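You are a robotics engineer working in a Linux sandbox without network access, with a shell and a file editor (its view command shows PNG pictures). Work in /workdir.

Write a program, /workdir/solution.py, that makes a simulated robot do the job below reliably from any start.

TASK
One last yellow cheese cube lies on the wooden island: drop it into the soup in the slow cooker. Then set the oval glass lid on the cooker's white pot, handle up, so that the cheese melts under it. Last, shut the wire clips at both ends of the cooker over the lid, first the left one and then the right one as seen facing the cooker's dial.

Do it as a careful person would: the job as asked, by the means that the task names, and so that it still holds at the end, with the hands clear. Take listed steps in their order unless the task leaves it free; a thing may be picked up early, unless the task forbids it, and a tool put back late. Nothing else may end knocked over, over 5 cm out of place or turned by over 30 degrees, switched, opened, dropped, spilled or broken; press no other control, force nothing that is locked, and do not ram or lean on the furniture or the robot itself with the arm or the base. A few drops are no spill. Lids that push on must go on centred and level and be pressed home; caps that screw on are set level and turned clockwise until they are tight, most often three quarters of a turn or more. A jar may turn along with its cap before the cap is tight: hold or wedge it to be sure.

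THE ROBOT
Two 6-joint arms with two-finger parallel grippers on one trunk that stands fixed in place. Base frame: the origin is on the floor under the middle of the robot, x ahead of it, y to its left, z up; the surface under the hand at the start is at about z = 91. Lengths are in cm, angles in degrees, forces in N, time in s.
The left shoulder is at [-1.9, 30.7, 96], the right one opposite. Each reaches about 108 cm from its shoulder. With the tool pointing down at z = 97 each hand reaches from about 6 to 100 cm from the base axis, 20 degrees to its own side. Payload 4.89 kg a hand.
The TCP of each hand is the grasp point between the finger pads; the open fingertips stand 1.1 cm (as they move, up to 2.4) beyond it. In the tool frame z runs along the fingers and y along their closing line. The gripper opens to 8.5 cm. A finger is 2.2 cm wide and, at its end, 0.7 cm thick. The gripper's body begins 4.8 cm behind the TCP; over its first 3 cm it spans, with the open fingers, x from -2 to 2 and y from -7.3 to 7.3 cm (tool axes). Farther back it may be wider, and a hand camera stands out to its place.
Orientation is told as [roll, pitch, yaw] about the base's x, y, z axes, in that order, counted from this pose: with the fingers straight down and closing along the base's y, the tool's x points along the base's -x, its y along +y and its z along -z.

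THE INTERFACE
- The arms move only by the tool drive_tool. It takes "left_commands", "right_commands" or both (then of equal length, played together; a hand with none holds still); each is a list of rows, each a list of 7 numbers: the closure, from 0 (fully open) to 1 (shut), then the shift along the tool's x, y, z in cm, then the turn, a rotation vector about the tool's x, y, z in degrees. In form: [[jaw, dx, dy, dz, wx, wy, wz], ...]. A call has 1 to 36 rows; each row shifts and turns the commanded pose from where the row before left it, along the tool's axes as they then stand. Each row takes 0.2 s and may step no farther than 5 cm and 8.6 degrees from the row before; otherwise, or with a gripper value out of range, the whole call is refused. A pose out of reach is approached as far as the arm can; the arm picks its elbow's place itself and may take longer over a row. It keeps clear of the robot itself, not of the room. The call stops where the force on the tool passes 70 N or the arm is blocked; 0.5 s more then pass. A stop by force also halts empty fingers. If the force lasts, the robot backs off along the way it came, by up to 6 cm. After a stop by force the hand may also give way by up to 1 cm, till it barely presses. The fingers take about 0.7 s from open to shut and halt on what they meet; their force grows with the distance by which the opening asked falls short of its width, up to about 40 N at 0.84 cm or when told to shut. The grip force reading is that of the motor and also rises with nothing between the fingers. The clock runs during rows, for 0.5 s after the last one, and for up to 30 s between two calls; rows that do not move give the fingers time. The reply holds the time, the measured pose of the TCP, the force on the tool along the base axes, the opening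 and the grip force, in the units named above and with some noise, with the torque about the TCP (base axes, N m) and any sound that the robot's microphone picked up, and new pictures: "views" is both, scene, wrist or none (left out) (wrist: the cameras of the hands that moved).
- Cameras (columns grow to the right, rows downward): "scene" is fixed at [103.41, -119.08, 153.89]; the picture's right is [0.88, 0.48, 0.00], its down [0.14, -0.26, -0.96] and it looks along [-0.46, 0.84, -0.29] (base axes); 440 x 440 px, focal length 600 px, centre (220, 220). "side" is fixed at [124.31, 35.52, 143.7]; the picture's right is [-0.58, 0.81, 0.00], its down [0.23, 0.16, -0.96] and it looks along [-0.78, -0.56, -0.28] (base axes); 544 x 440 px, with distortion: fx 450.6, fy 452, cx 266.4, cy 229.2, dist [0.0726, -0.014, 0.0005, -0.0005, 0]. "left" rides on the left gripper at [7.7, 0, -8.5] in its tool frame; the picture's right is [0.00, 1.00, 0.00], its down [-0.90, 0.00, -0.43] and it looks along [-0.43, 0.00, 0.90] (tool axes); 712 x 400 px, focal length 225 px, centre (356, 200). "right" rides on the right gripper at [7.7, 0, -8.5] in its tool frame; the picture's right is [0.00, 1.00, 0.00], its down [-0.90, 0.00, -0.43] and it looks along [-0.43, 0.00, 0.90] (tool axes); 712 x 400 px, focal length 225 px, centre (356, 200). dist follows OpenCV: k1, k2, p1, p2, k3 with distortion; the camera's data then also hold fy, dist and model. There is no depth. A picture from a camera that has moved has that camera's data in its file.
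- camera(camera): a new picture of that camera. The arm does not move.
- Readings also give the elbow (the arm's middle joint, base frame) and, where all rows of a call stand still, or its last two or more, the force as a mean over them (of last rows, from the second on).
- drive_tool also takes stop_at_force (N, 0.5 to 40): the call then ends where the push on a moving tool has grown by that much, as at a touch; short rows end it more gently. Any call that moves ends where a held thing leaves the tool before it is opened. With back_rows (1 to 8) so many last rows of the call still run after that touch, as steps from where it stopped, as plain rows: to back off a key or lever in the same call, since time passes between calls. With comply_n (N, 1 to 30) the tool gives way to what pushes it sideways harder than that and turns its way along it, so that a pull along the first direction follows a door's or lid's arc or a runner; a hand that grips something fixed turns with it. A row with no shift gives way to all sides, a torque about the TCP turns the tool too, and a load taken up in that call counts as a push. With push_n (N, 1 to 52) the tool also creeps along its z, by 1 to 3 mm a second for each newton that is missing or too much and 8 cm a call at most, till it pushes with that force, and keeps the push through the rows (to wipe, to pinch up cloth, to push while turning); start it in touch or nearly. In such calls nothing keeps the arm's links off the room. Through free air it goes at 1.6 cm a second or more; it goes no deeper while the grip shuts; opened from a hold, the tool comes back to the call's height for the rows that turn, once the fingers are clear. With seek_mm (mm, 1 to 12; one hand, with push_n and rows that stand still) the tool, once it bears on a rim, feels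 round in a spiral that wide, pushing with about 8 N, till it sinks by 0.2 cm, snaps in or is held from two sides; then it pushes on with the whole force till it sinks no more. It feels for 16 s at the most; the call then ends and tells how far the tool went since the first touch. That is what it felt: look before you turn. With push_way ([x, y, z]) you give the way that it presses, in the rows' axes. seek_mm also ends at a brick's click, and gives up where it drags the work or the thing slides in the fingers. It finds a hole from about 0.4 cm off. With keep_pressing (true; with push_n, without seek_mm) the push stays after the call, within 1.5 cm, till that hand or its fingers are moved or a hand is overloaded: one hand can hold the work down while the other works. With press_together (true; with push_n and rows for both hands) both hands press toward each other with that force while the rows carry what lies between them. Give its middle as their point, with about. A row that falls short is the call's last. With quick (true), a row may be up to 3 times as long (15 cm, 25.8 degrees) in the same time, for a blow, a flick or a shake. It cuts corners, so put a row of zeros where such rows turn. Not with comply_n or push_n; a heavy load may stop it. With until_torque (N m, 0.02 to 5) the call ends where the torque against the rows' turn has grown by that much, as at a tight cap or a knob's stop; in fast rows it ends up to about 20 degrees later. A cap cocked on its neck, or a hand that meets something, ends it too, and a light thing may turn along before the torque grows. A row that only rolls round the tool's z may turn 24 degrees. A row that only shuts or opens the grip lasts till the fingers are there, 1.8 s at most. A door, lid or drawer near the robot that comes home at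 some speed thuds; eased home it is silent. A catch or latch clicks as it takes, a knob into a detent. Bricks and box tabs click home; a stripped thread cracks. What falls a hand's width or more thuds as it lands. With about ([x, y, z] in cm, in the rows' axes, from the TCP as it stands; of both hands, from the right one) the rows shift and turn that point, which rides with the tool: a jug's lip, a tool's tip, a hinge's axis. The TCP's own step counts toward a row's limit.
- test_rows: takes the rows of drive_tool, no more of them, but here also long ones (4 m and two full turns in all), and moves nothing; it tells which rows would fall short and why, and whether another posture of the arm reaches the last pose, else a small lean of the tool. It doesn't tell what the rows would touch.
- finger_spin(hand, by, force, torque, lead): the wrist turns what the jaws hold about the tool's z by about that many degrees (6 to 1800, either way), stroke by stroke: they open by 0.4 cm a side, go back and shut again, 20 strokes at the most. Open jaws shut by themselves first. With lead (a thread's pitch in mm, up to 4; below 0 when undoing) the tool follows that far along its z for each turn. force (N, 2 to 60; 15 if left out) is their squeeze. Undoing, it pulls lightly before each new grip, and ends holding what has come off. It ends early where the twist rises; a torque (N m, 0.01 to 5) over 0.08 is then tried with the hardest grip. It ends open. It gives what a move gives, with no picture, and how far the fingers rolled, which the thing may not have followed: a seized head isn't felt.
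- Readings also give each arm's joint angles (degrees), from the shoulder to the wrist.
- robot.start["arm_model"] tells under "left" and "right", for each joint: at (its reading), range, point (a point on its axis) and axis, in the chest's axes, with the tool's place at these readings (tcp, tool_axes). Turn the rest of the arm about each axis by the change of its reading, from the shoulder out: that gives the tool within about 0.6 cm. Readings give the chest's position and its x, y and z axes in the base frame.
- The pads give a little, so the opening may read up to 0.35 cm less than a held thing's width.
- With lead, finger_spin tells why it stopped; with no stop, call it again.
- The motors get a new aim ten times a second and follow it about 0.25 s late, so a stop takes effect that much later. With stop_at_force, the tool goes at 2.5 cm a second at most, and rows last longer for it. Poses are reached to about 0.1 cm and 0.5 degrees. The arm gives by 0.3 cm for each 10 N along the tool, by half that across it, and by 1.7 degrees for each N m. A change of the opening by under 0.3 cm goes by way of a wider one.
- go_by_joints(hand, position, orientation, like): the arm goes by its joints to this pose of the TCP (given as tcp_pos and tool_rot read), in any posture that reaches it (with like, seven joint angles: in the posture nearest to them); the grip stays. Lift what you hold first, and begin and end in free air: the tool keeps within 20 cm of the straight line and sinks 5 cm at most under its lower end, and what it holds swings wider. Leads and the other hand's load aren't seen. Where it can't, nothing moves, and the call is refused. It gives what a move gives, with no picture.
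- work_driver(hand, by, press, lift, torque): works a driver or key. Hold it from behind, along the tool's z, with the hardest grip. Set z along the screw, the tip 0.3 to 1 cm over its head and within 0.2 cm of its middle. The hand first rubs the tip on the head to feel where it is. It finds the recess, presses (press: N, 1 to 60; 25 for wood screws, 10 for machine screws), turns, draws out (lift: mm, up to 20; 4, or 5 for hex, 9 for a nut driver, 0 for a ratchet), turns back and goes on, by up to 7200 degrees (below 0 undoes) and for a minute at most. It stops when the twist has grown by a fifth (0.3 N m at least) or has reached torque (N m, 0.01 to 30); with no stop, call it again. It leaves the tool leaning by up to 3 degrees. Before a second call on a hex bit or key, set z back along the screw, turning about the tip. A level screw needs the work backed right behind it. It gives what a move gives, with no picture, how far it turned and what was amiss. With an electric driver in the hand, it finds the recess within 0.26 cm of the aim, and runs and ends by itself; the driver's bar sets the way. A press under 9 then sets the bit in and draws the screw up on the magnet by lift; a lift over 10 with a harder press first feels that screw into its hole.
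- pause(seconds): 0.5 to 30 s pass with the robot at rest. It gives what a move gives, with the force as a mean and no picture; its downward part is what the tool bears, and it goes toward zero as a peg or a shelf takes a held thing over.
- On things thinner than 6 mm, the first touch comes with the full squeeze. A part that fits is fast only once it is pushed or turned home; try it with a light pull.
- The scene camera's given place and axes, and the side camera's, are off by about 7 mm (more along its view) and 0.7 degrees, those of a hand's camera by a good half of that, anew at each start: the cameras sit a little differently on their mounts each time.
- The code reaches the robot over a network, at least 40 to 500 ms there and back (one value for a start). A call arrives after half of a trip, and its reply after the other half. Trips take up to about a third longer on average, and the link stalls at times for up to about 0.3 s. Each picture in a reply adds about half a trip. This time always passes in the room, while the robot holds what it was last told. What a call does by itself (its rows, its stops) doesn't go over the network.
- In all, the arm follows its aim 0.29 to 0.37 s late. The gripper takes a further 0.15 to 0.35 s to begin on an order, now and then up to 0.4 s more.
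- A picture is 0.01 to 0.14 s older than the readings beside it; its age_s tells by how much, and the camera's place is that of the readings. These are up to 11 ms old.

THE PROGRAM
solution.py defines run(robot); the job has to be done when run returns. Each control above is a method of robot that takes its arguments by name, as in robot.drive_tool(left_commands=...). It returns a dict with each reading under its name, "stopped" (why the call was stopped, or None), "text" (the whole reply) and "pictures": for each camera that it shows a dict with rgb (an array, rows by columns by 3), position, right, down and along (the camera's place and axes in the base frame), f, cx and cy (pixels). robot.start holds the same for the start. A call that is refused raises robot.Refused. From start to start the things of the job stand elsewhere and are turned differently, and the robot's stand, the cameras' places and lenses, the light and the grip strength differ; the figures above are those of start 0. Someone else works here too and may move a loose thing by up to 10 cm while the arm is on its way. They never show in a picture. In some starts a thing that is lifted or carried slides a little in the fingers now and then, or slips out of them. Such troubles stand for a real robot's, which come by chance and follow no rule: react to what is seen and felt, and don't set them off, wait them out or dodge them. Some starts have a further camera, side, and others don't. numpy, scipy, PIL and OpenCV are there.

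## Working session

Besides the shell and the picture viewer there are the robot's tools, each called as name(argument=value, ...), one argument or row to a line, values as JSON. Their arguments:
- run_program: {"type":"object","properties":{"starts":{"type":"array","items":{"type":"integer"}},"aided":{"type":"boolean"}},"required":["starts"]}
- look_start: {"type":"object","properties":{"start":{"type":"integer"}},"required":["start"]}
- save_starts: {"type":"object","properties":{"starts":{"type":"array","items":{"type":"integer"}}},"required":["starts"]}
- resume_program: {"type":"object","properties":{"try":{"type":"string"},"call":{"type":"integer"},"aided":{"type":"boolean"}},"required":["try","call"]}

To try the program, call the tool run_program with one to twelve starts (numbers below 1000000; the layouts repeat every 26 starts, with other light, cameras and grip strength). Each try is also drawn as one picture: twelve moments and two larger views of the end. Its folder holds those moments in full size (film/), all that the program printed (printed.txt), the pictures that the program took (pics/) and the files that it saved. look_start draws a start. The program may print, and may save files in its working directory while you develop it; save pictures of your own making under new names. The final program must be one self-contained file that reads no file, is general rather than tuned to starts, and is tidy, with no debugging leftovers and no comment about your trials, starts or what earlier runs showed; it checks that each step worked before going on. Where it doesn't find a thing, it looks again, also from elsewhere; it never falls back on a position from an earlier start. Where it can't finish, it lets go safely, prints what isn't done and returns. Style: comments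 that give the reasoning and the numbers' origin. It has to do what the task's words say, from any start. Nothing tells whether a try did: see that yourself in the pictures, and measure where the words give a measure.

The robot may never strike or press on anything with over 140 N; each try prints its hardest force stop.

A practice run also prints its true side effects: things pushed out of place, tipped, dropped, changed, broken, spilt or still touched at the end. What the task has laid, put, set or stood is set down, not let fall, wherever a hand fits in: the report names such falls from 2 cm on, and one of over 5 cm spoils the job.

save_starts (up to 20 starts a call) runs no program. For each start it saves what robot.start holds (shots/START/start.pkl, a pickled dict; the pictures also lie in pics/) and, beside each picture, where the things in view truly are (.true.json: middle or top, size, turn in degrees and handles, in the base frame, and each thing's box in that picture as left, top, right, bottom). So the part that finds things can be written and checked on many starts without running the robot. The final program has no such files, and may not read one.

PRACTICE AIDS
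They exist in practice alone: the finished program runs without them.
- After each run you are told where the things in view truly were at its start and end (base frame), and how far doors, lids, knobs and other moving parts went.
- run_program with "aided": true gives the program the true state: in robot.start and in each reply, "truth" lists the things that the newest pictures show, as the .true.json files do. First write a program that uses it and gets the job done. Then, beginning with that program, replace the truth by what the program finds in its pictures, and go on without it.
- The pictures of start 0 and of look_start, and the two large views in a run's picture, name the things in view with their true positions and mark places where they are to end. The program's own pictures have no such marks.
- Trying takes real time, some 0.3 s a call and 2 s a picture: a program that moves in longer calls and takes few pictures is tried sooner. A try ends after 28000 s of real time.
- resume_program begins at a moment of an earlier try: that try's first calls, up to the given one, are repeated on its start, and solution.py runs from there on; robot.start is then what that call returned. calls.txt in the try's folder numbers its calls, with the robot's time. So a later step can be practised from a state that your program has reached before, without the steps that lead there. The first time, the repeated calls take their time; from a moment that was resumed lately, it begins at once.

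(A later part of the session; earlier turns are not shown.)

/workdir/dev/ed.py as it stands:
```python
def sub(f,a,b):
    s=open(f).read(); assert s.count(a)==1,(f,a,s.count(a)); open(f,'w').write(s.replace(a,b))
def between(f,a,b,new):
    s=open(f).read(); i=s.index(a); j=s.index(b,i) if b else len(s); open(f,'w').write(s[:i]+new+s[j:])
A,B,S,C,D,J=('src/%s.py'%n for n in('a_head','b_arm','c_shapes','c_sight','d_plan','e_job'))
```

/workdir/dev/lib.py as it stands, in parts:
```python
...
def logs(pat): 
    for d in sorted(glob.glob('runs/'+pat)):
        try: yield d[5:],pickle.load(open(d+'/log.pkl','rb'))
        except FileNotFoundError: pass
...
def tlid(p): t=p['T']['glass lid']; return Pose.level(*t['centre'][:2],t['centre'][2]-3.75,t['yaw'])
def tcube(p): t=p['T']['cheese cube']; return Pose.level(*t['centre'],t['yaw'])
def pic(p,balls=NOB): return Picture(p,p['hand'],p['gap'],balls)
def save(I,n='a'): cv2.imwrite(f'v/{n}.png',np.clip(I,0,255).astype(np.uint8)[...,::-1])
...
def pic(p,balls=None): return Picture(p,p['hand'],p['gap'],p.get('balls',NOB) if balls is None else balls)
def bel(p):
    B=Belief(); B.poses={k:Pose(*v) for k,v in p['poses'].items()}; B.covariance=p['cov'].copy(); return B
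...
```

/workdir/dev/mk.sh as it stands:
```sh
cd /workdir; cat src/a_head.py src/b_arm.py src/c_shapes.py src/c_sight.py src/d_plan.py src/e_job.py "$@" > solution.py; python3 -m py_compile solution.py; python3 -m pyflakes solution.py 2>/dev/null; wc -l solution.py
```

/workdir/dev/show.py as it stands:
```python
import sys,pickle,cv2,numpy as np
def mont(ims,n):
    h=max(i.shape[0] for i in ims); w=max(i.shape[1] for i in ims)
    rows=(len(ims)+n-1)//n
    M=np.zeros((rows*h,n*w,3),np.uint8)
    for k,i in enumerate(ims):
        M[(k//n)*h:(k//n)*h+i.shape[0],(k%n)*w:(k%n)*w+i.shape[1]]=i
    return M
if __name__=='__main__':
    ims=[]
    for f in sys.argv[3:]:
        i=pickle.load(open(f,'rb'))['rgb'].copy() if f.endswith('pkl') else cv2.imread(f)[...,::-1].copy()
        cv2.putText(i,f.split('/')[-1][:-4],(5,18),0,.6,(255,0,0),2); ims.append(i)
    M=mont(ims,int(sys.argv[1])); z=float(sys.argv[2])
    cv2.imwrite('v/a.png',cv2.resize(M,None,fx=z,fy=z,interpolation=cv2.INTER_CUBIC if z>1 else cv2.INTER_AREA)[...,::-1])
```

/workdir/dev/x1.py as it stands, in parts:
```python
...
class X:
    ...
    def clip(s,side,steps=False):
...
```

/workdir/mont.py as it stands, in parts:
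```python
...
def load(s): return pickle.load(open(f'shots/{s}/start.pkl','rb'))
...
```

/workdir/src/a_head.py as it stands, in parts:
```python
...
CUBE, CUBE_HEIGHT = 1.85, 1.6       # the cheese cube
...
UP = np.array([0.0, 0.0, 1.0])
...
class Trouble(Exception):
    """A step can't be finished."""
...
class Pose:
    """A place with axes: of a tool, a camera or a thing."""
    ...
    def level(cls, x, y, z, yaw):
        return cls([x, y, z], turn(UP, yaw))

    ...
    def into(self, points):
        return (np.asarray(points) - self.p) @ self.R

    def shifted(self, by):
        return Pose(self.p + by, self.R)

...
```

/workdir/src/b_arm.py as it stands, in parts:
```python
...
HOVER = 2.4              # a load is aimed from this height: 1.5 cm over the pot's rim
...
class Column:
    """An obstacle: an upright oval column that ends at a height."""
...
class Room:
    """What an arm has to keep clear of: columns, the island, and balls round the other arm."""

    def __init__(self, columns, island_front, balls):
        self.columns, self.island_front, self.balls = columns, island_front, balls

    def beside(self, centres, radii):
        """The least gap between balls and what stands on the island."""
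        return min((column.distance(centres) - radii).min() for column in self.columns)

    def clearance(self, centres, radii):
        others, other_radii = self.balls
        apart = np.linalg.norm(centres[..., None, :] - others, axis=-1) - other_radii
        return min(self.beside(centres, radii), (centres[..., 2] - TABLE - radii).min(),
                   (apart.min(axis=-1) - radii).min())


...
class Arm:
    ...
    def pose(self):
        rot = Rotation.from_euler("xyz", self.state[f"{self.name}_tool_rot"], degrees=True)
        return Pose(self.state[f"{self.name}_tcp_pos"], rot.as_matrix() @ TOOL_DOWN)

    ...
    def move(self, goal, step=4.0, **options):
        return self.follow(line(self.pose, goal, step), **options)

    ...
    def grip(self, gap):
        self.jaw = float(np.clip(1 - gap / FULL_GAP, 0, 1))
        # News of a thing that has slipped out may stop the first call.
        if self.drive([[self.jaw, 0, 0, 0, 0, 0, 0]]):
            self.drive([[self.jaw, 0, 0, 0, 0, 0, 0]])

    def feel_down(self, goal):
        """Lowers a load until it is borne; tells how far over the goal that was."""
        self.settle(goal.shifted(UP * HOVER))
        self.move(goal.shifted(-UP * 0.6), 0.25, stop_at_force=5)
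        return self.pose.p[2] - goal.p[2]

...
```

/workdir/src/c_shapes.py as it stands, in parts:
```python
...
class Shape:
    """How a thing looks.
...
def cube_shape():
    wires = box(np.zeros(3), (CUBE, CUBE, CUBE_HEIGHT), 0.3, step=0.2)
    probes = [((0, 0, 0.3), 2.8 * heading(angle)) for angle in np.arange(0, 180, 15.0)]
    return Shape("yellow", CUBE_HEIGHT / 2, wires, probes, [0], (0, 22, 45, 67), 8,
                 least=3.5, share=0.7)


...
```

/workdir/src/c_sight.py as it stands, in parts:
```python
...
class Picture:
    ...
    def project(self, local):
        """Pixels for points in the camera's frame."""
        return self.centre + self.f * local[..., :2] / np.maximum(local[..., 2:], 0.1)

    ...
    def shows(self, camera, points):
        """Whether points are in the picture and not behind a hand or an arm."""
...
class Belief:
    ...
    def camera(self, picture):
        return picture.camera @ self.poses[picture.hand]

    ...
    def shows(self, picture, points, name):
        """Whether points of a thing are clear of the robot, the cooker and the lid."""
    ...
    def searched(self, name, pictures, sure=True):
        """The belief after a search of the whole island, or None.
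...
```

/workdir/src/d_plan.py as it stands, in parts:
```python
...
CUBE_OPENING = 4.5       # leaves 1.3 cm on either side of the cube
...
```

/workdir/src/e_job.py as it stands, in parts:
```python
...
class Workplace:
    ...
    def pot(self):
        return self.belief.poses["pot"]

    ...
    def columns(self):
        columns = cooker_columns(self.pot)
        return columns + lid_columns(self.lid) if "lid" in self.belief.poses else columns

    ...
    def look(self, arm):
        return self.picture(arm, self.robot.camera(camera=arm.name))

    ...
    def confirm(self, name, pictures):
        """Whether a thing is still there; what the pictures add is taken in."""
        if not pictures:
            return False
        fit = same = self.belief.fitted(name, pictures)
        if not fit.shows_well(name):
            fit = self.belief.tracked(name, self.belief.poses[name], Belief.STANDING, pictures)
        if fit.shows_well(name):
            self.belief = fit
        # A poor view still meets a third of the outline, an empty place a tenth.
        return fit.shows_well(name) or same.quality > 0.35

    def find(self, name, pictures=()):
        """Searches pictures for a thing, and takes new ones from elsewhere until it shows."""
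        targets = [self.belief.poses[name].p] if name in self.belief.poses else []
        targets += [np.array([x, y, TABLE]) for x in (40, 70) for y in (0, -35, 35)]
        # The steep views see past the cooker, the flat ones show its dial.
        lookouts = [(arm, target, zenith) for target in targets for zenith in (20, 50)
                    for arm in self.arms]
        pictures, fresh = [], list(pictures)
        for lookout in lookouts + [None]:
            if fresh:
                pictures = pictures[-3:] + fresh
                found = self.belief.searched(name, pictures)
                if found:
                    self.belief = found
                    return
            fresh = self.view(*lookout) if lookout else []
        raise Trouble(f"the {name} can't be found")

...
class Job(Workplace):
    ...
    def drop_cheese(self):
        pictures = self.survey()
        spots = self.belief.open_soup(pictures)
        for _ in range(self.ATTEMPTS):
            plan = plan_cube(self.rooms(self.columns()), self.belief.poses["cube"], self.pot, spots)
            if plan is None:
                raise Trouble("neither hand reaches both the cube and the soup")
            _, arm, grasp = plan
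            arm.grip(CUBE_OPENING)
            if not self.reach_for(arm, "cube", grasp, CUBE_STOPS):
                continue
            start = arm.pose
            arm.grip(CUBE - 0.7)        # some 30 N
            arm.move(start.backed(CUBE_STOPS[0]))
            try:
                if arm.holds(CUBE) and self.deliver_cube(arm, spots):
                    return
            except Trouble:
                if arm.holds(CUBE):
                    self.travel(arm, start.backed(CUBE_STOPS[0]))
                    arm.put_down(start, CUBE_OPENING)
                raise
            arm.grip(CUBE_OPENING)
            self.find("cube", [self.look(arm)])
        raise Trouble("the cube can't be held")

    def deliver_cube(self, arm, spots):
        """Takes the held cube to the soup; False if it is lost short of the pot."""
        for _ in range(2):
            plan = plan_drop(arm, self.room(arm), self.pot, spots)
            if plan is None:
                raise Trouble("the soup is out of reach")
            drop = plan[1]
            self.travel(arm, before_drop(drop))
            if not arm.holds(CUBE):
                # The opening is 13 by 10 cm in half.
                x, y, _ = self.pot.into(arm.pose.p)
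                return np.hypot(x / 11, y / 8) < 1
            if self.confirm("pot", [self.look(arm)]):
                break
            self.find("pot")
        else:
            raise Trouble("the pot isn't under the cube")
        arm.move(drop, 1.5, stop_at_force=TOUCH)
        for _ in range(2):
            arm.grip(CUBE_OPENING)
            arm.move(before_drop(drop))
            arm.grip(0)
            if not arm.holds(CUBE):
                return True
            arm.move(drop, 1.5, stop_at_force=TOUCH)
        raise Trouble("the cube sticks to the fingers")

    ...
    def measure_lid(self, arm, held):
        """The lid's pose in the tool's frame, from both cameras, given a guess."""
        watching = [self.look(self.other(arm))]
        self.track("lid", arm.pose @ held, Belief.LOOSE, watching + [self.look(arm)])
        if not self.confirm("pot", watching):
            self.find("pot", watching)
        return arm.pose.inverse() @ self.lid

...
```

```bash
cd /workdir && python3 dev/odd.py '022*' | cut -c1-170 | grep -v '^      .*FIND' | head -60; echo; head -24 runs/022_start900001/trace.txt | cut -c1-170; echo; sed -n 12,40p runs/022_start654321/trace.txt | cut -c1-210
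```

```text
022_start432109 cube left tilt 0 True; lid left tilt 25 True; fd[ 0.05 -0.03  0.17]
       53.8 #10 confirm pot True (80.01 -0.03 111.80 y-104.0 t0.0) q0.66 e8 TRUE(80.0 0.0 111.80 y-104 t0)
      101.0 INJECT at measure_lid
022_start543210 cube right tilt 0 True; lid right tilt 10 True; lid right tilt 10 True; fd[-0.02  0.07  0.1 ]; 0.16; 0.20; lid right tilt 15 True
       82.4 right STOP stopped in row 9 (right hand): the held thing left the tool; the comma {} short [-30.73   6.41  -7.12] []
       92.5 inspect False (1.08 -43.01 -20.80 y11.0 t0.0)
      146.9 INJECT at shut_clip
      153.0 #26 confirm pot False (72.01 -2.97 111.81 y-98.1 t0.0) q0.85 e84 TRUE(70.0 -10.0 111.80 y-104 t0)
      159.3 #28 confirm pot False (72.01 -2.97 111.81 y-98.1 t0.0) q0.85 e84 TRUE(70.0 -10.0 111.80 y-104 t0)
      210.8 STRAIGHTENED
022_start654321 cube right tilt 0 True; lid right tilt 0 True; fd[ 0.03 -0.16 -0.58]
       64.0 INJECT at set_lid
       96.9 #16 confirm pot False (65.95 -16.99 111.79 y-112.0 t0.0) q0.94 e48 TRUE(70.0 -10.0 111.80 y-104 t0)
      125.3 #23 track lid False (70.21 -9.41 114.29 y-103.3 t0.5) q0.92 e76 TRUE(66.5 -22.9 126.25 y-91 t7) rel (-0.53 0.06 2.52 y0.2 t0.5)
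      141.0 #25 track lid False (69.95 -9.96 111.79 y-104.0 t0.0) q0.90 e85 TRUE(67.0 -22.9 113.55 y-89 t8) rel (0.00 0.00 0.00 y0.0 t0.0)
      230.4 right OFF [ -5.31 -35.45  -7.31]
      240.4 right OFF [ -0.43 -31.35   1.31]
      267.2 NO VIEW left
022_start777777 cube right tilt 0 True; lid right tilt 25 True; fd[-0.04  0.11  0.91]; lid right tilt 35 True; fd[-0.    0.03  0.11]; 0.30
       54.2 INJECT at deliver_cube
       59.6 #10 confirm pot False (86.97 -22.99 111.78 y-95.9 t0.0) q1.00 e4 TRUE(90.0 -30.0 111.80 y-104 t0)
      112.6 INJECT at lower_lid
      133.1 inspect False (-1.31 -0.53 0.71 y-8.8 t3.5)
022_start812345 cube right tilt 0 False; cube right tilt 0 True; lid right tilt 10 True; fd[-0.08  0.    0.84]; lid right tilt 15 True; fd[-0.17 -0.01  0.18]; 0.13
       30.8 #7 confirm cube False (50.55 -27.87 91.82 y43.6 t0.0) q1.00 e7 TRUE(47.6 -19.8 91.80 y-67 t0)
       85.5 INJECT at lower_lid
      100.7 inspect False (0.30 1.52 0.57 y4.0 t3.4)
022_start900001 cube right tilt 0 True; lid right tilt 25 True; lid right tilt 25 True; fd[-0.14  0.01  0.13]; 0.30; lid right tilt 25 True; 0.16; lid right tilt 30 True;
       54.0 INJECT at deliver_cube
       62.3 holds False 1.11 Fz 0.4
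       84.1 right STOP stopped in row 9 (right hand): the held thing left the tool; the comma {} short [-30.38  15.77  -6.43] []
       95.0 inspect False (-7.99 -44.67 -20.75 y21.9 t0.0)
      164.9 #27 confirm lid True (89.84 -30.05 111.72 y-104.6 t0.2) q0.66 e8 TRUE(89.8 -30.0 111.75 y-105 t0)
      183.4 STRAIGHTENED
      183.4 INJECT at shut_clip
      297.5 STRAIGHTENED

 13.9 #6 FIND pot (89.91 -30.07 111.81 y-104.0 t0.1) q0.95 e171 TRUE(90.0 -30.0 111.80 y-104 t0)
 13.9 #6 FIND lid (48.09 -11.58 91.00 y-83.1 t0.0) q0.94 e206 TRUE(48.2 -11.5 91.05 y-83 t0)
 13.9 #6 FIND cube (51.64 -54.29 91.84 y-15.0 t0.0) q1.00 e10 TRUE(51.7 -54.1 91.80 y-113 t0)
 39.8 #7 confirm cube True (51.61 -54.18 91.86 y-16.3 t0.0) q1.00 e4 TRUE(51.7 -54.1 91.80 y-113 t0)
 44.1 #8 confirm cube True (51.60 -54.17 91.86 y-17.2 t0.0) q1.00 e4 TRUE(51.7 -54.1 91.80 y-113 t0)
 46.7 #9 confirm cube True (51.60 -54.17 91.85 y-17.9 t0.0) q1.00 e4 TRUE(51.7 -54.1 91.80 y-113 t0)
 49.0 reach_for cube right tilt 0 True
 54.0 holds True 1.9 Fz -1.0
 54.0 INJECT at deliver_cube
 62.3 holds False 1.11 Fz 0.4
 68.0 #10 confirm lid True (48.12 -11.56 91.01 y-83.1 t0.1) q0.93 e47 TRUE(48.2 -11.5 91.05 y-83 t0)
 72.7 #11 confirm lid True (48.13 -11.56 91.01 y-83.1 t0.1) q0.97 e35 TRUE(48.2 -11.5 91.05 y-83 t0)
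 75.9 #12 confirm lid True (48.13 -11.56 91.01 y-83.1 t0.1) q0.91 e23 TRUE(48.2 -11.5 91.05 y-83 t0)
 79.2 reach_for lid right tilt 25 True
 81.8 holds True 1.47 Fz 0.5
 84.1 right STOP stopped in row 9 (right hand): the held thing left the tool; the comma {} short [-30.38  15.77  -6.43] []
 85.3 holds False 0.02 Fz 0.7
 95.0 #14 FIND lid (48.54 -11.51 91.00 y-82.1 t0.0) q0.94 e114 TRUE(48.6 -11.4 91.05 y-82 t0)
 95.0 inspect False (-7.99 -44.67 -20.75 y21.9 t0.0)
104.5 #15 confirm lid True (48.54 -11.51 91.00 y-82.1 t0.0) q0.92 e46 TRUE(48.6 -11.4 91.05 y-82 t0)
109.3 #16 confirm lid True (48.54 -11.51 91.00 y-82.1 t0.1) q0.96 e34 TRUE(48.6 -11.4 91.05 y-82 t0)
112.2 #17 confirm lid True (48.54 -11.51 91.00 y-82.0 t0.1) q0.91 e23 TRUE(48.6 -11.4 91.05 y-82 t0)
115.5 reach_for lid right tilt 25 True
118.3 holds True 1.5 Fz 0.5

 64.0 INJECT at set_lid
 70.2 #11 confirm lid True (33.45 5.69 90.99 y85.4 t0.0) q0.93 e47 TRUE(33.5 5.7 91.05 y85 t0)
 74.9 #12 confirm lid True (33.45 5.68 90.99 y85.4 t0.0) q0.96 e41 TRUE(33.5 5.7 91.05 y85 t0)
 78.0 #13 confirm lid True (33.46 5.68 90.99 y85.4 t0.0) q0.84 e24 TRUE(33.5 5.7 91.05 y85 t0)
 81.2 reach_for lid right tilt 0 True
 84.0 holds True 1.43 Fz 1.6
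 92.5 holds True 1.43 Fz -7.9
 96.9 #16 track lid True (54.88 -12.58 117.40 y-112.3 t0.4) q0.94 e48 TRUE(54.9 -12.6 117.25 y-112 t0) rel (0.07 -11.92 5.61 y-0.3 t0.4)
 96.9 #16 confirm pot False (65.95 -16.99 111.79 y-112.0 t0.0) q0.94 e48 TRUE(70.0 -10.0 111.80 y-104 t0)
119.4 #21 FIND pot (70.02 -9.92 111.78 y-103.6 t0.0) q0.92 e76 TRUE(70.0 -10.0 111.80 y-104 t0)
125.3 holds True 1.48 Fz -8.2
125.3 #23 track lid False (70.21 -9.41 114.29 y-103.3 t0.5) q0.92 e76 TRUE(66.5 -22.9 126.25 y-91 t7) rel (-0.53 0.06 2.52 y0.2 t0.5)
125.3 #23 confirm pot True (70.02 -9.92 111.77 y-103.7 t0.0) q0.85 e14 TRUE(70.0 -10.0 111.80 y-104 t0)
132.5 feel_down [ 0.03 -0.16 -0.58] 0.5 [0.0, 0.8, -9.1]
141.0 #25 confirm pot True (69.95 -9.96 111.79 y-104.0 t0.0) q0.90 e85 TRUE(70.0 -10.0 111.80 y-104 t0)
141.0 #25 track lid False (69.95 -9.96 111.79 y-104.0 t0.0) q0.90 e85 TRUE(67.0 -22.9 113.55 y-89 t8) rel (0.00 0.00 0.00 y0.0 t0.0)
230.4 right OFF [ -5.31 -35.45  -7.31]
240.4 right OFF [ -0.43 -31.35   1.31]
267.2 NO VIEW left
344.0 end  TRUE(67.7 -24.9 113.65 y-79 t8)  TRUE(70.0 -10.0 111.80 y-104 t0)
```

```bash
cd /workdir && cat > dev/t23.py <<'E'
exec(open('dev/lib.py').read())
np.set_printoptions(precision=1,suppress=True)
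for n,L in logs(sys.argv[1]):
    k=[i for i,p in enumerate(L) if 'deliver' in p['tag']]
    if not k: continue
    idx=[i for i in range(k[-1]+1,len(L)) if 'view' in L[i]['tag'] or 'view' in sys.argv[2:]]
    out=[]
    for j in range(len(idx)):
        if len(sys.argv)<3 and j%2: continue
        P=[pic(L[i]) for i in idx[max(0,j-3):j+1]]; B=bel(L[idx[j]]); f=B.searched('cube',P)
        if f: out.append((idx[j],f.poses['cube'].p,round(f.quality,2),round(f.evidence,1)))
    print(n,len(idx),out,flush=True)
E
(timeout 550 python3 dev/t23.py '022_start654321' all > /tmp/o1 2>&1 &  timeout 550 python3 dev/t23.py '020*' > /tmp/o2 2>&1; wait; cat /tmp/o1 /tmp/o2)
```

```text
022_start654321 35 []
020_start104 5 [(19, array([50.2, 10.8, 91.8]), np.float64(0.83), np.float64(2.3)), (21, array([50.2, 10.8, 91.8]), np.float64(0.83), np.float64(2.3))]
020_start112 9 []
020_start120 5 []
020_start121 7 []
020_start122 5 []
020_start123 5 []
020_start124 5 []
020_start125 5 []
020_start127 5 []
020_start128 8 [(27, array([60.4, -4.4, 91.8]), np.float64(0.71), np.float64(2.2)), (29, array([60.4, -4.1, 91.8]), np.float64(0.71), np.float64(2.9))]
020_start129 5 []
```

```bash
cd /workdir && python3 - <<'E'
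exec(open('dev/lib.py').read())
np.set_printoptions(precision=1,suppress=True)
n,L=next(logs('022_start654321'))
for p in L[25:]: print('%.0f'%p['clock'],p['hand'],p['tcp'],p['R'][:,2])
E
awk '$2>215 && $2<250' runs/022_start654321/calls.txt; ls runs/022_start654321 runs/022_start654321/film
```

```text
146 left [ 61.7   2.9 139.1] [ 0.3 -0.4 -0.9]
151 right [ 57.8 -11.9 140.5] [ 0.3  0.1 -0.9]
158 left [ 53.5   9.6 130.1] [ 0.5 -0.6 -0.6]
163 right [ 49.5 -18.7 133.3] [ 0.6  0.3 -0.7]
170 left [ 31.9  13.  118.4] [ 0.3 -0.4 -0.9]
176 right [ 27.5  -1.8 119.5] [ 0.3  0.1 -0.9]
182 left [ 18.1  12.6 109.1] [ 0.7 -0.4 -0.6]
188 right [ 19.7  -8.9 112.5] [ 0.6  0.3 -0.7]
197 left [ 31.8 -22.5 118.4] [ 0.3 -0.4 -0.9]
203 right [ 19.3 -25.7 112.5] [ 0.6 -0.3 -0.7]
211 left [ 21.8 -13.3 104.6] [ 0.6 -0.6 -0.5]
216 right [ 13.6 -23.7 103.6] [ 0.8 -0.3 -0.5]
225 left [ 33.5  30.3 121.1] [ 0.2  0.1 -1. ]
230 right [ 15.5 -10.6 106.1] [ 0.8 -0.2 -0.6]
236 left [ 24.6  24.6 115.8] [ 0.6  0.3 -0.8]
240 right [ 15.5 -10.6 106.1] [ 0.8 -0.2 -0.6]
248 left [ 66.2   2.6 121.4] [ 0.2 -0.1 -1. ]
255 right [ 54.   -3.7 117.7] [ 0.4  0.1 -0.9]
261 left [ 57.1  11.2 117.5] [ 0.5 -0.4 -0.8]
267 right [ 48.  -12.3 109.1] [ 0.7  0.4 -0.6]
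282 right [ 54.8 -34.4 118. ] [ 0.4 -0.1 -0.9]
289 left [ 50.2 -24.  112.4] [ 0.6 -0.4 -0.7]
294 right [ 54.7 -34.3 118.1] [ 0.4 -0.1 -0.9]
303 left [ 62.6  32.7 121.2] [ 0.3  0.  -1. ]
319 right [ 51.7  21.8 112.5] [ 0.5  0.4 -0.7]
325 left [ 62.7  32.8 121.3] [ 0.3  0.  -1. ]
330 right [ 49.   19.7 108. ] [ 0.6  0.5 -0.6]
95 216.1 s drive_tool
96 216.3 s camera
97 224.9 s drive_tool
98 225.1 s camera
99 230.4 s drive_tool
100 230.6 s camera
101 236.2 s drive_tool
102 236.3 s camera
103 240.4 s drive_tool
104 240.6 s camera
105 247.6 s drive_tool
106 247.8 s camera
runs/022_start654321:
calls.txt
film
film.png
log.pkl
pics
printed.txt
solution.py
trace.txt

runs/022_start654321/film:
00_0s.png
01_33s.png
02_52s.png
03_70s.png
04_91s.png
05_110s.png
06_132s.png
07_163s.png
08_203s.png
09_248s.png
10_294s.png
11_344s.png
```

```bash
cd /workdir && cat > dev/t24.py <<'E'
exec(open('dev/lib.py').read())
np.set_printoptions(precision=0,suppress=True)
ims=[]
def crop(p,x,lab):
    P=pic(p); B=bel(p); cam=B.camera(P)
    if not B.shows(P,np.array([x]),'cube')[0]: return None
    u=P.project(cam.into(np.array([x])))[0]; I=cv2.getRectSubPix(P.rgb,(50,50),tuple(u.tolist())); c=I[24:27,24:27].mean((0,1))
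    I=cv2.resize(I,None,fx=4,fy=4).clip(0,255).astype(np.uint8); cv2.putText(I,lab+' %d'%(2*c[1]-c[0]/2-1.5*c[2]),(3,15),0,.5,(255,255,255),1); ims.append(I); return c
for r,x,idx in(('020_start104',[50.2,10.8,91.8],(14,19,20,21)),('020_start128',[60.4,-4.3,91.8],(22,23,27,28,29))):
    n,L=next(logs(r))
    for i in idx: print(r,i,crop(L[i],x,'F'))
allv=[]
for n,L in list(logs('01[89]*'))+list(logs('020*')):
    v=[]
    for i,p in enumerate(L[:9]):
        t=L[7]['T'].get('cheese cube')
        p=dict(p,poses=L[8]['poses'],cov=L[8]['cov']); k=len(ims); c=crop(p,t['centre'],n[-3:])
        if c is not None: v.append(int(2*c[1]-c[0]/2-1.5*c[2]))
        if len(ims)>k and (i!=3 or len(ims)>21): ims.pop()
    print(n,v)
S=cv2.resize(cv2.imread('start0/pics/000_side.png')[...,::-1],None,fx=1.3,fy=1.3); M=mont(ims,7); S=np.hstack([S,cv2.resize(cv2.imread('start0/pics/000_scene.png')[...,::-1],None,fx=1.3,fy=1.3)])
save(np.vstack([M,np.pad(S,((0,0),(0,M.shape[1]-S.shape[1]),(0,0)))]))
E
python3 dev/t24.py
```

```text
020_start104 14 None
020_start104 19 [112.  91.  51.]
020_start104 20 None
020_start104 21 None
020_start128 22 None
020_start128 23 [194. 158.  97.]
020_start128 27 None
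020_start128 28 [197. 161.  98.]
020_start128 29 None
018_start10 [109, 109, 114, 95, 62]
018_start22 [119, 115, 107, 112, 93, 91, 90]
018_start3 [61, 70, 20, 69, 50]
018_start6 [106, 121, 109, 104, 100, 76, 90, 80]
019_start105 [119, 100, 81, 85, 84]
019_start106 [108, 95, 82, 97, 95]
019_start108 [92, 91, 93, 78, 61]
019_start109 [101, 107, 83, 81, 71]
019_start111 [110, 108, 115, 107, 110]
019_start113 [110, 91, 93, 93, 86, 81]
019_start115 [113, 104, 94, 89, 81, 62]
019_start116 [132, 121, 119, 100, 103, 96]
019_start117 [111, 105, 100, 96, 90, 88]
019_start118 [98, 89, 79, 69, 64]
019_start119 [136, 125, 112, 88, 73, 65]
020_start104 [84, 75, 84, 72, 58]
020_start112 [98, 109, 109, 96, 97, 100, 88]
020_start120 [111, 81, 69, 65, 58]
020_start121 [119, 124, 109, 107, 95]
020_start122 [94, 78, 70, 64, 56]
020_start123 [84, 96, 73, 70, 51]
020_start124 [91, 91, 64, 65, 53]
020_start125 [119, 100, 104, 103, 93]
020_start127 [116, 126, 108, 117, 109, 110, 122, 117, 96]
020_start128 [101, 110, 118, 97, 84, 73]
020_start129 [102, 95, 100, 63, 51]
```

View /workdir/v/a.png

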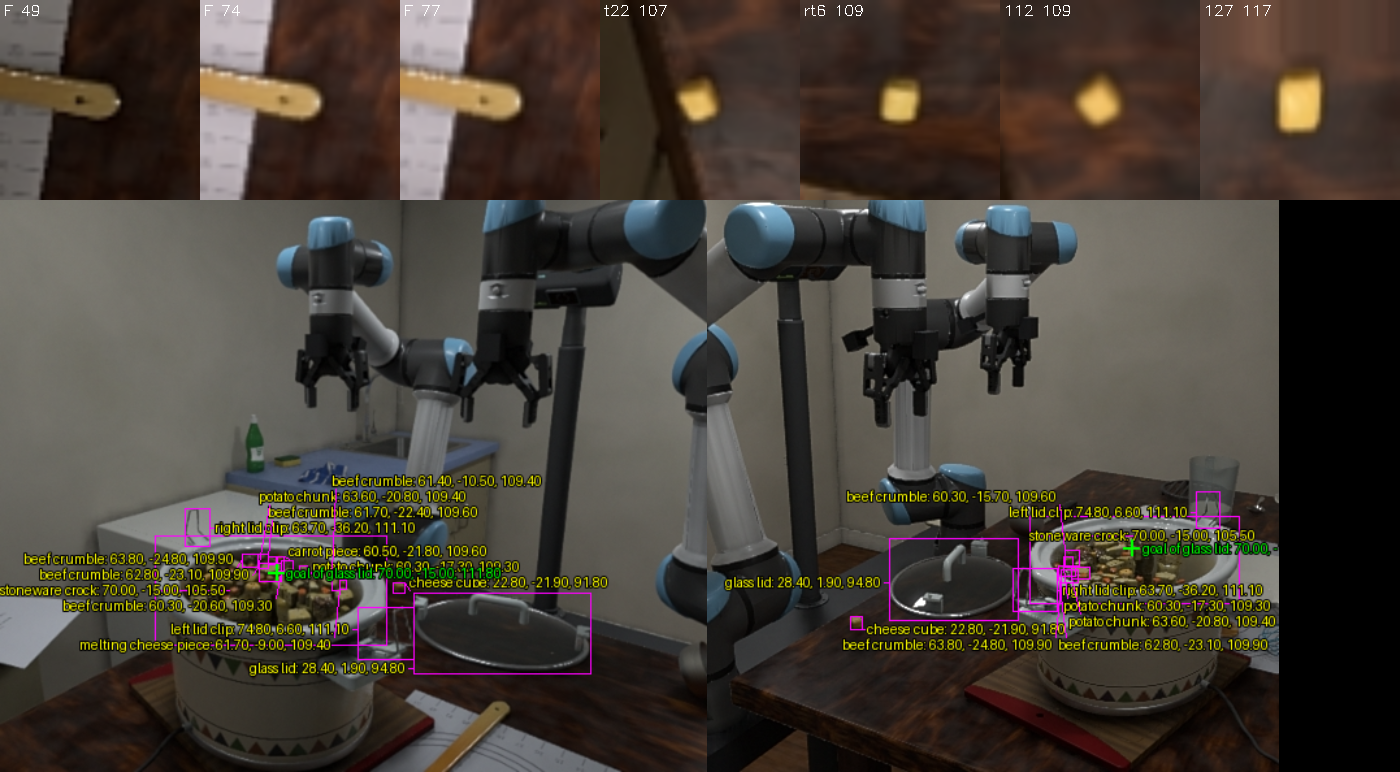

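```bash
cd /workdir && python3 - <<'E'
import pickle,numpy as np,cv2
s=pickle.load(open('shots/0/start.pkl','rb'))
def ray(c,u,v):
    p=s['pictures'][c]; x,y=(u-p['cx'])/p['f'],(v-p['cy'])/p['f']
    if 'dist' in p: x,y=cv2.undistortPoints(np.array([[[u,v]]],float),np.array([[p['f'],0,p['cx']],[0,p['fy'],p['cy']],[0,0,1]]),np.array(p['dist'],float))[0,0]
    return np.array(p['position']),x*np.array(p['right'])+y*np.array(p['down'])+np.array(p['along'])
def tri(a,b):
    (p,d),(q,e)=ray('scene',*a),ray('side',*b); t=np.linalg.solve(np.c_[d[:2],-e[:2]],(q-p)[:2]); return (p+t[0]*d).round(1),(q+t[1]*e).round(1)
print(tri((64,62),(445,81)),tri((76,308),(431,308)),tri((64,55),(445,55)))
for u,v in((410,60),(476,60),(445,45)):
    p,d=ray('side',u,v); print((p+d*(-10-p[0])/d[0]).round())
E
grep -h 'cube' runs/0{18,19,20,22}*/trace.txt runs/018*/printed.txt 2>/dev/null| grep -o '\(FIND\|confirm\) cube.* q[0-9.]*' | awk '{print $1,$NF}' | sort | uniq -c
```

```text
(array([-6.600e+00, -1.000e-01,  1.479e+02]), array([-6.600e+00, -1.000e-01,  1.473e+02])) (array([-10.8,   1.9,  77.9]), array([-10.8,   1.9,  80.5])) (array([ -5.9,  -0.7, 149.6]), array([ -5.9,  -0.7, 153.6]))
[-10. -11. 153.]
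[-10.   6. 152.]
[-10.  -2. 156.]
      2 FIND q0.94
      3 FIND q0.96
      3 FIND q0.97
      1 FIND q0.98
      3 FIND q0.99
     21 FIND q1.00
      1 confirm q0.82
      1 confirm q0.88
      2 confirm q0.91
      1 confirm q0.94
      4 confirm q0.97
     88 confirm q1.00
```

```bash
cd /workdir && python3 - <<'E'
exec(open('dev/ed.py').read())
sub(S,'''    return Shape("yellow", CUBE_HEIGHT / 2, wires, probes, [0], (0, 22, 45, 67), 8,
                 least=3.5, share=0.7)''','''    # The end of a wooden handle has three of its four sides: it takes more than that.
    return Shape("yellow", CUBE_HEIGHT / 2, wires, probes, [0], (0, 22, 45, 67), 8,
                 least=3.5, share=0.88)''')
sub(B,'''    """What an arm has to keep clear of: columns, the island, and balls round the other arm."""

    def __init__(self, columns, island_front, balls):
        self.columns, self.island_front, self.balls = columns, island_front, balls

    def beside(self, centres, radii):
        """The least gap between balls and what stands on the island."""
''','''    """What an arm has to keep clear of: columns, the island, and balls round the other arm."""

    # The robot's own post and head, triangulated in the fixed cameras' pictures.
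    POST = Column(Pose.level(0, 0, 0, 0), (-7, 0), (5, 8), 160)

    def __init__(self, columns, island_front, balls):
        self.columns, self.island_front, self.balls = [self.POST, *columns], island_front, balls

    def beside(self, centres, radii):
        """The least gap between balls and the columns."""
''')
sub(B,'''        self.move(goal.shifted(-UP * 0.6), 0.25, stop_at_force=5)
''','''        # 5 N are over half of the lid's weight.  What nothing bears mustn't be let go.
        if not self.move(goal.shifted(-UP * HOVER), 0.25, stop_at_force=5):
            raise Trouble("nothing bears the load where it is to be set down")
''')
sub(J,'''    def find(self, name, pictures=()):
        """Searches pictures for a thing, and takes new ones from elsewhere until it shows."""
''','''    def find(self, name, pictures=(), busy=None):
        """Searches pictures for a thing, and takes new ones from elsewhere until it shows.

        A busy arm stays where it is.
        """
''')
sub(J,'''                    for arm in self.arms]
        pictures, fresh''','''                    for arm in self.arms if arm is not busy]
        pictures, fresh''')
sub(J,'''            self.find("pot", watching)
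''','''            self.find("pot", watching, busy=arm)
''')
sub(J,'''            arm.grip(CUBE_OPENING)
            self.find("cube", [self.look(arm)])
        raise Trouble("the cube can't be held")

    def deliver_cube(self, arm, spots):
        """Takes the held cube to the soup; False if it is lost short of the pot."""
''','''            arm.grip(CUBE_OPENING)
            lost_at = self.pot.into(arm.pose.p)
            try:
                self.find("cube", [self.look(arm)])
            except Trouble:
                # Lost over the opening (26 by 20 cm) and nowhere on the island: it has sunk.
                if np.hypot(lost_at[0] / 13, lost_at[1] / 10) < 1:
                    return
                raise
        raise Trouble("the cube can't be held")

    def deliver_cube(self, arm, spots):
        """Takes the held cube to the soup and lets it go; False if it slips out before."""
''')
sub(J,'''                # The opening is 13 by 10 cm in half.
                x, y, _ = self.pot.into(arm.pose.p)
                return np.hypot(x / 11, y / 8) < 1
''','''                return False
''')
E
sh dev/mk.sh; awk 'length>100{print FILENAME": "FNR": "$0}' src/*.py; python3 dev/feas.py | cut -c1-150 > /tmp/f1; grep -c NONE /tmp/f1; cat /tmp/f1 | awk '{print $1,$6,$7,$8,$9,$10,$11,$12,$13,$14,$15,$16,$17,$18,$19,$20,$21,$22,$23}' | head -30
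python3 dev/mkinj.py 321098:A 210987:H 109876:H 98765:CE 87654:AD 9876:H; sh dev/mk.sh dev/trace.py /tmp/inj.py
```

```text
1402 solution.py
0
0 cube 0.8 right t0 drop t10 [-4. 4. -0.6] | lid 0.8 right t0 re 0.4 | left
1 cube 1.1 right t0 drop t10 [-4. 4. -0.6] | lid 0.4 right t10 re 0.5 | left
2 cube 0.8 right t0 drop t10 [-4. 4. -0.6] | lid 0.9 right t10 re 0.5 | left
3 cube 0.8 right t0 drop t10 [-4. 4. -0.6] | lid 0.1 right t0 re 0.4 | left
4 cube 0.8 right t0 drop t10 [-4. 4. -0.6] | lid 0.4 right t10 re 0.5 | left
5 cube 0.8 right t0 drop t10 [-4. 4. -0.6] | lid 1.2 right t10 re 0.5 | left
6 3.0 right t0 drop t40 [-1. 1. 0.4] | lid 2.0 right t50 re 2.1 | left 0.4
7 1.2 left t0 drop t30 [-4. 4. -0.6] | lid 0.9 left t25 re 1.0 | left 0.4
8 3.0 right t0 drop t40 [-1. 1. 0.4] TWO left | lid 2.0 right t50 re 2.1 |
9 1.2 left t0 drop t30 [-4. 4. -0.6] | lid 0.9 left t25 re 1.0 | left 0.4
10 cube 0.9 right t0 drop t20 [-4. 4. -0.6] | lid 0.6 right t15 re 0.8 | left
11 cube 1.2 right t0 drop t30 [-4. 4. -0.6] | lid 0.9 right t25 re 1.0 | left
12 cube 0.9 right t0 drop t20 [-4. 4. -0.6] | lid 1.1 right t10 re 0.7 | left
13 cube 1.2 right t0 drop t30 [-4. 4. -0.6] | lid 1.4 right t25 re 1.0 | left
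14 cube 0.8 right t0 drop t10 [-4. 4. -0.6] | lid 1.1 right t10 re 0.5 | left
15 1.2 left t0 drop t30 [-4. 4. -0.6] | lid 1.7 left t25 re 1.0 | left 0.4
16 cube 0.8 right t0 drop t10 [-4. 4. -0.6] | lid 1.1 right t10 re 0.5 | left
17 cube 1.2 right t0 drop t30 [-4. 4. -0.6] | lid 0.7 right t20 re 0.9 | left
18 cube 0.8 right t0 drop t10 [-4. 4. -0.6] | lid 0.4 right t10 re 0.5 | left
19 cube 0.8 right t0 drop t10 [-4. 4. -0.6] | lid 1.1 right t10 re 0.5 | left
20 cube 0.8 right t0 drop t10 [-4. 4. -0.6] | lid 1.1 right t10 re 0.5 | left
21 cube 0.9 right t0 drop t20 [-4. 4. -0.6] | lid 1.2 right t10 re 0.7 | left
22 3.4 right t12 drop t40 [-4. 4. -0.6] | lid 2.0 left t45 re 1.5 | left 0.4
23 cube 1.2 right t0 drop t30 [-4. 4. -0.6] | lid 1.1 right t30 re 1.2 | left
24 cube 0.9 right t0 drop t20 [-4. 4. -0.6] | lid 0.4 right t10 re 0.7 | left
25 cube 0.8 right t0 drop t10 [-4. 4. -0.6] | lid 0.4 right t10 re 0.5 | left
1490 solution.py
```

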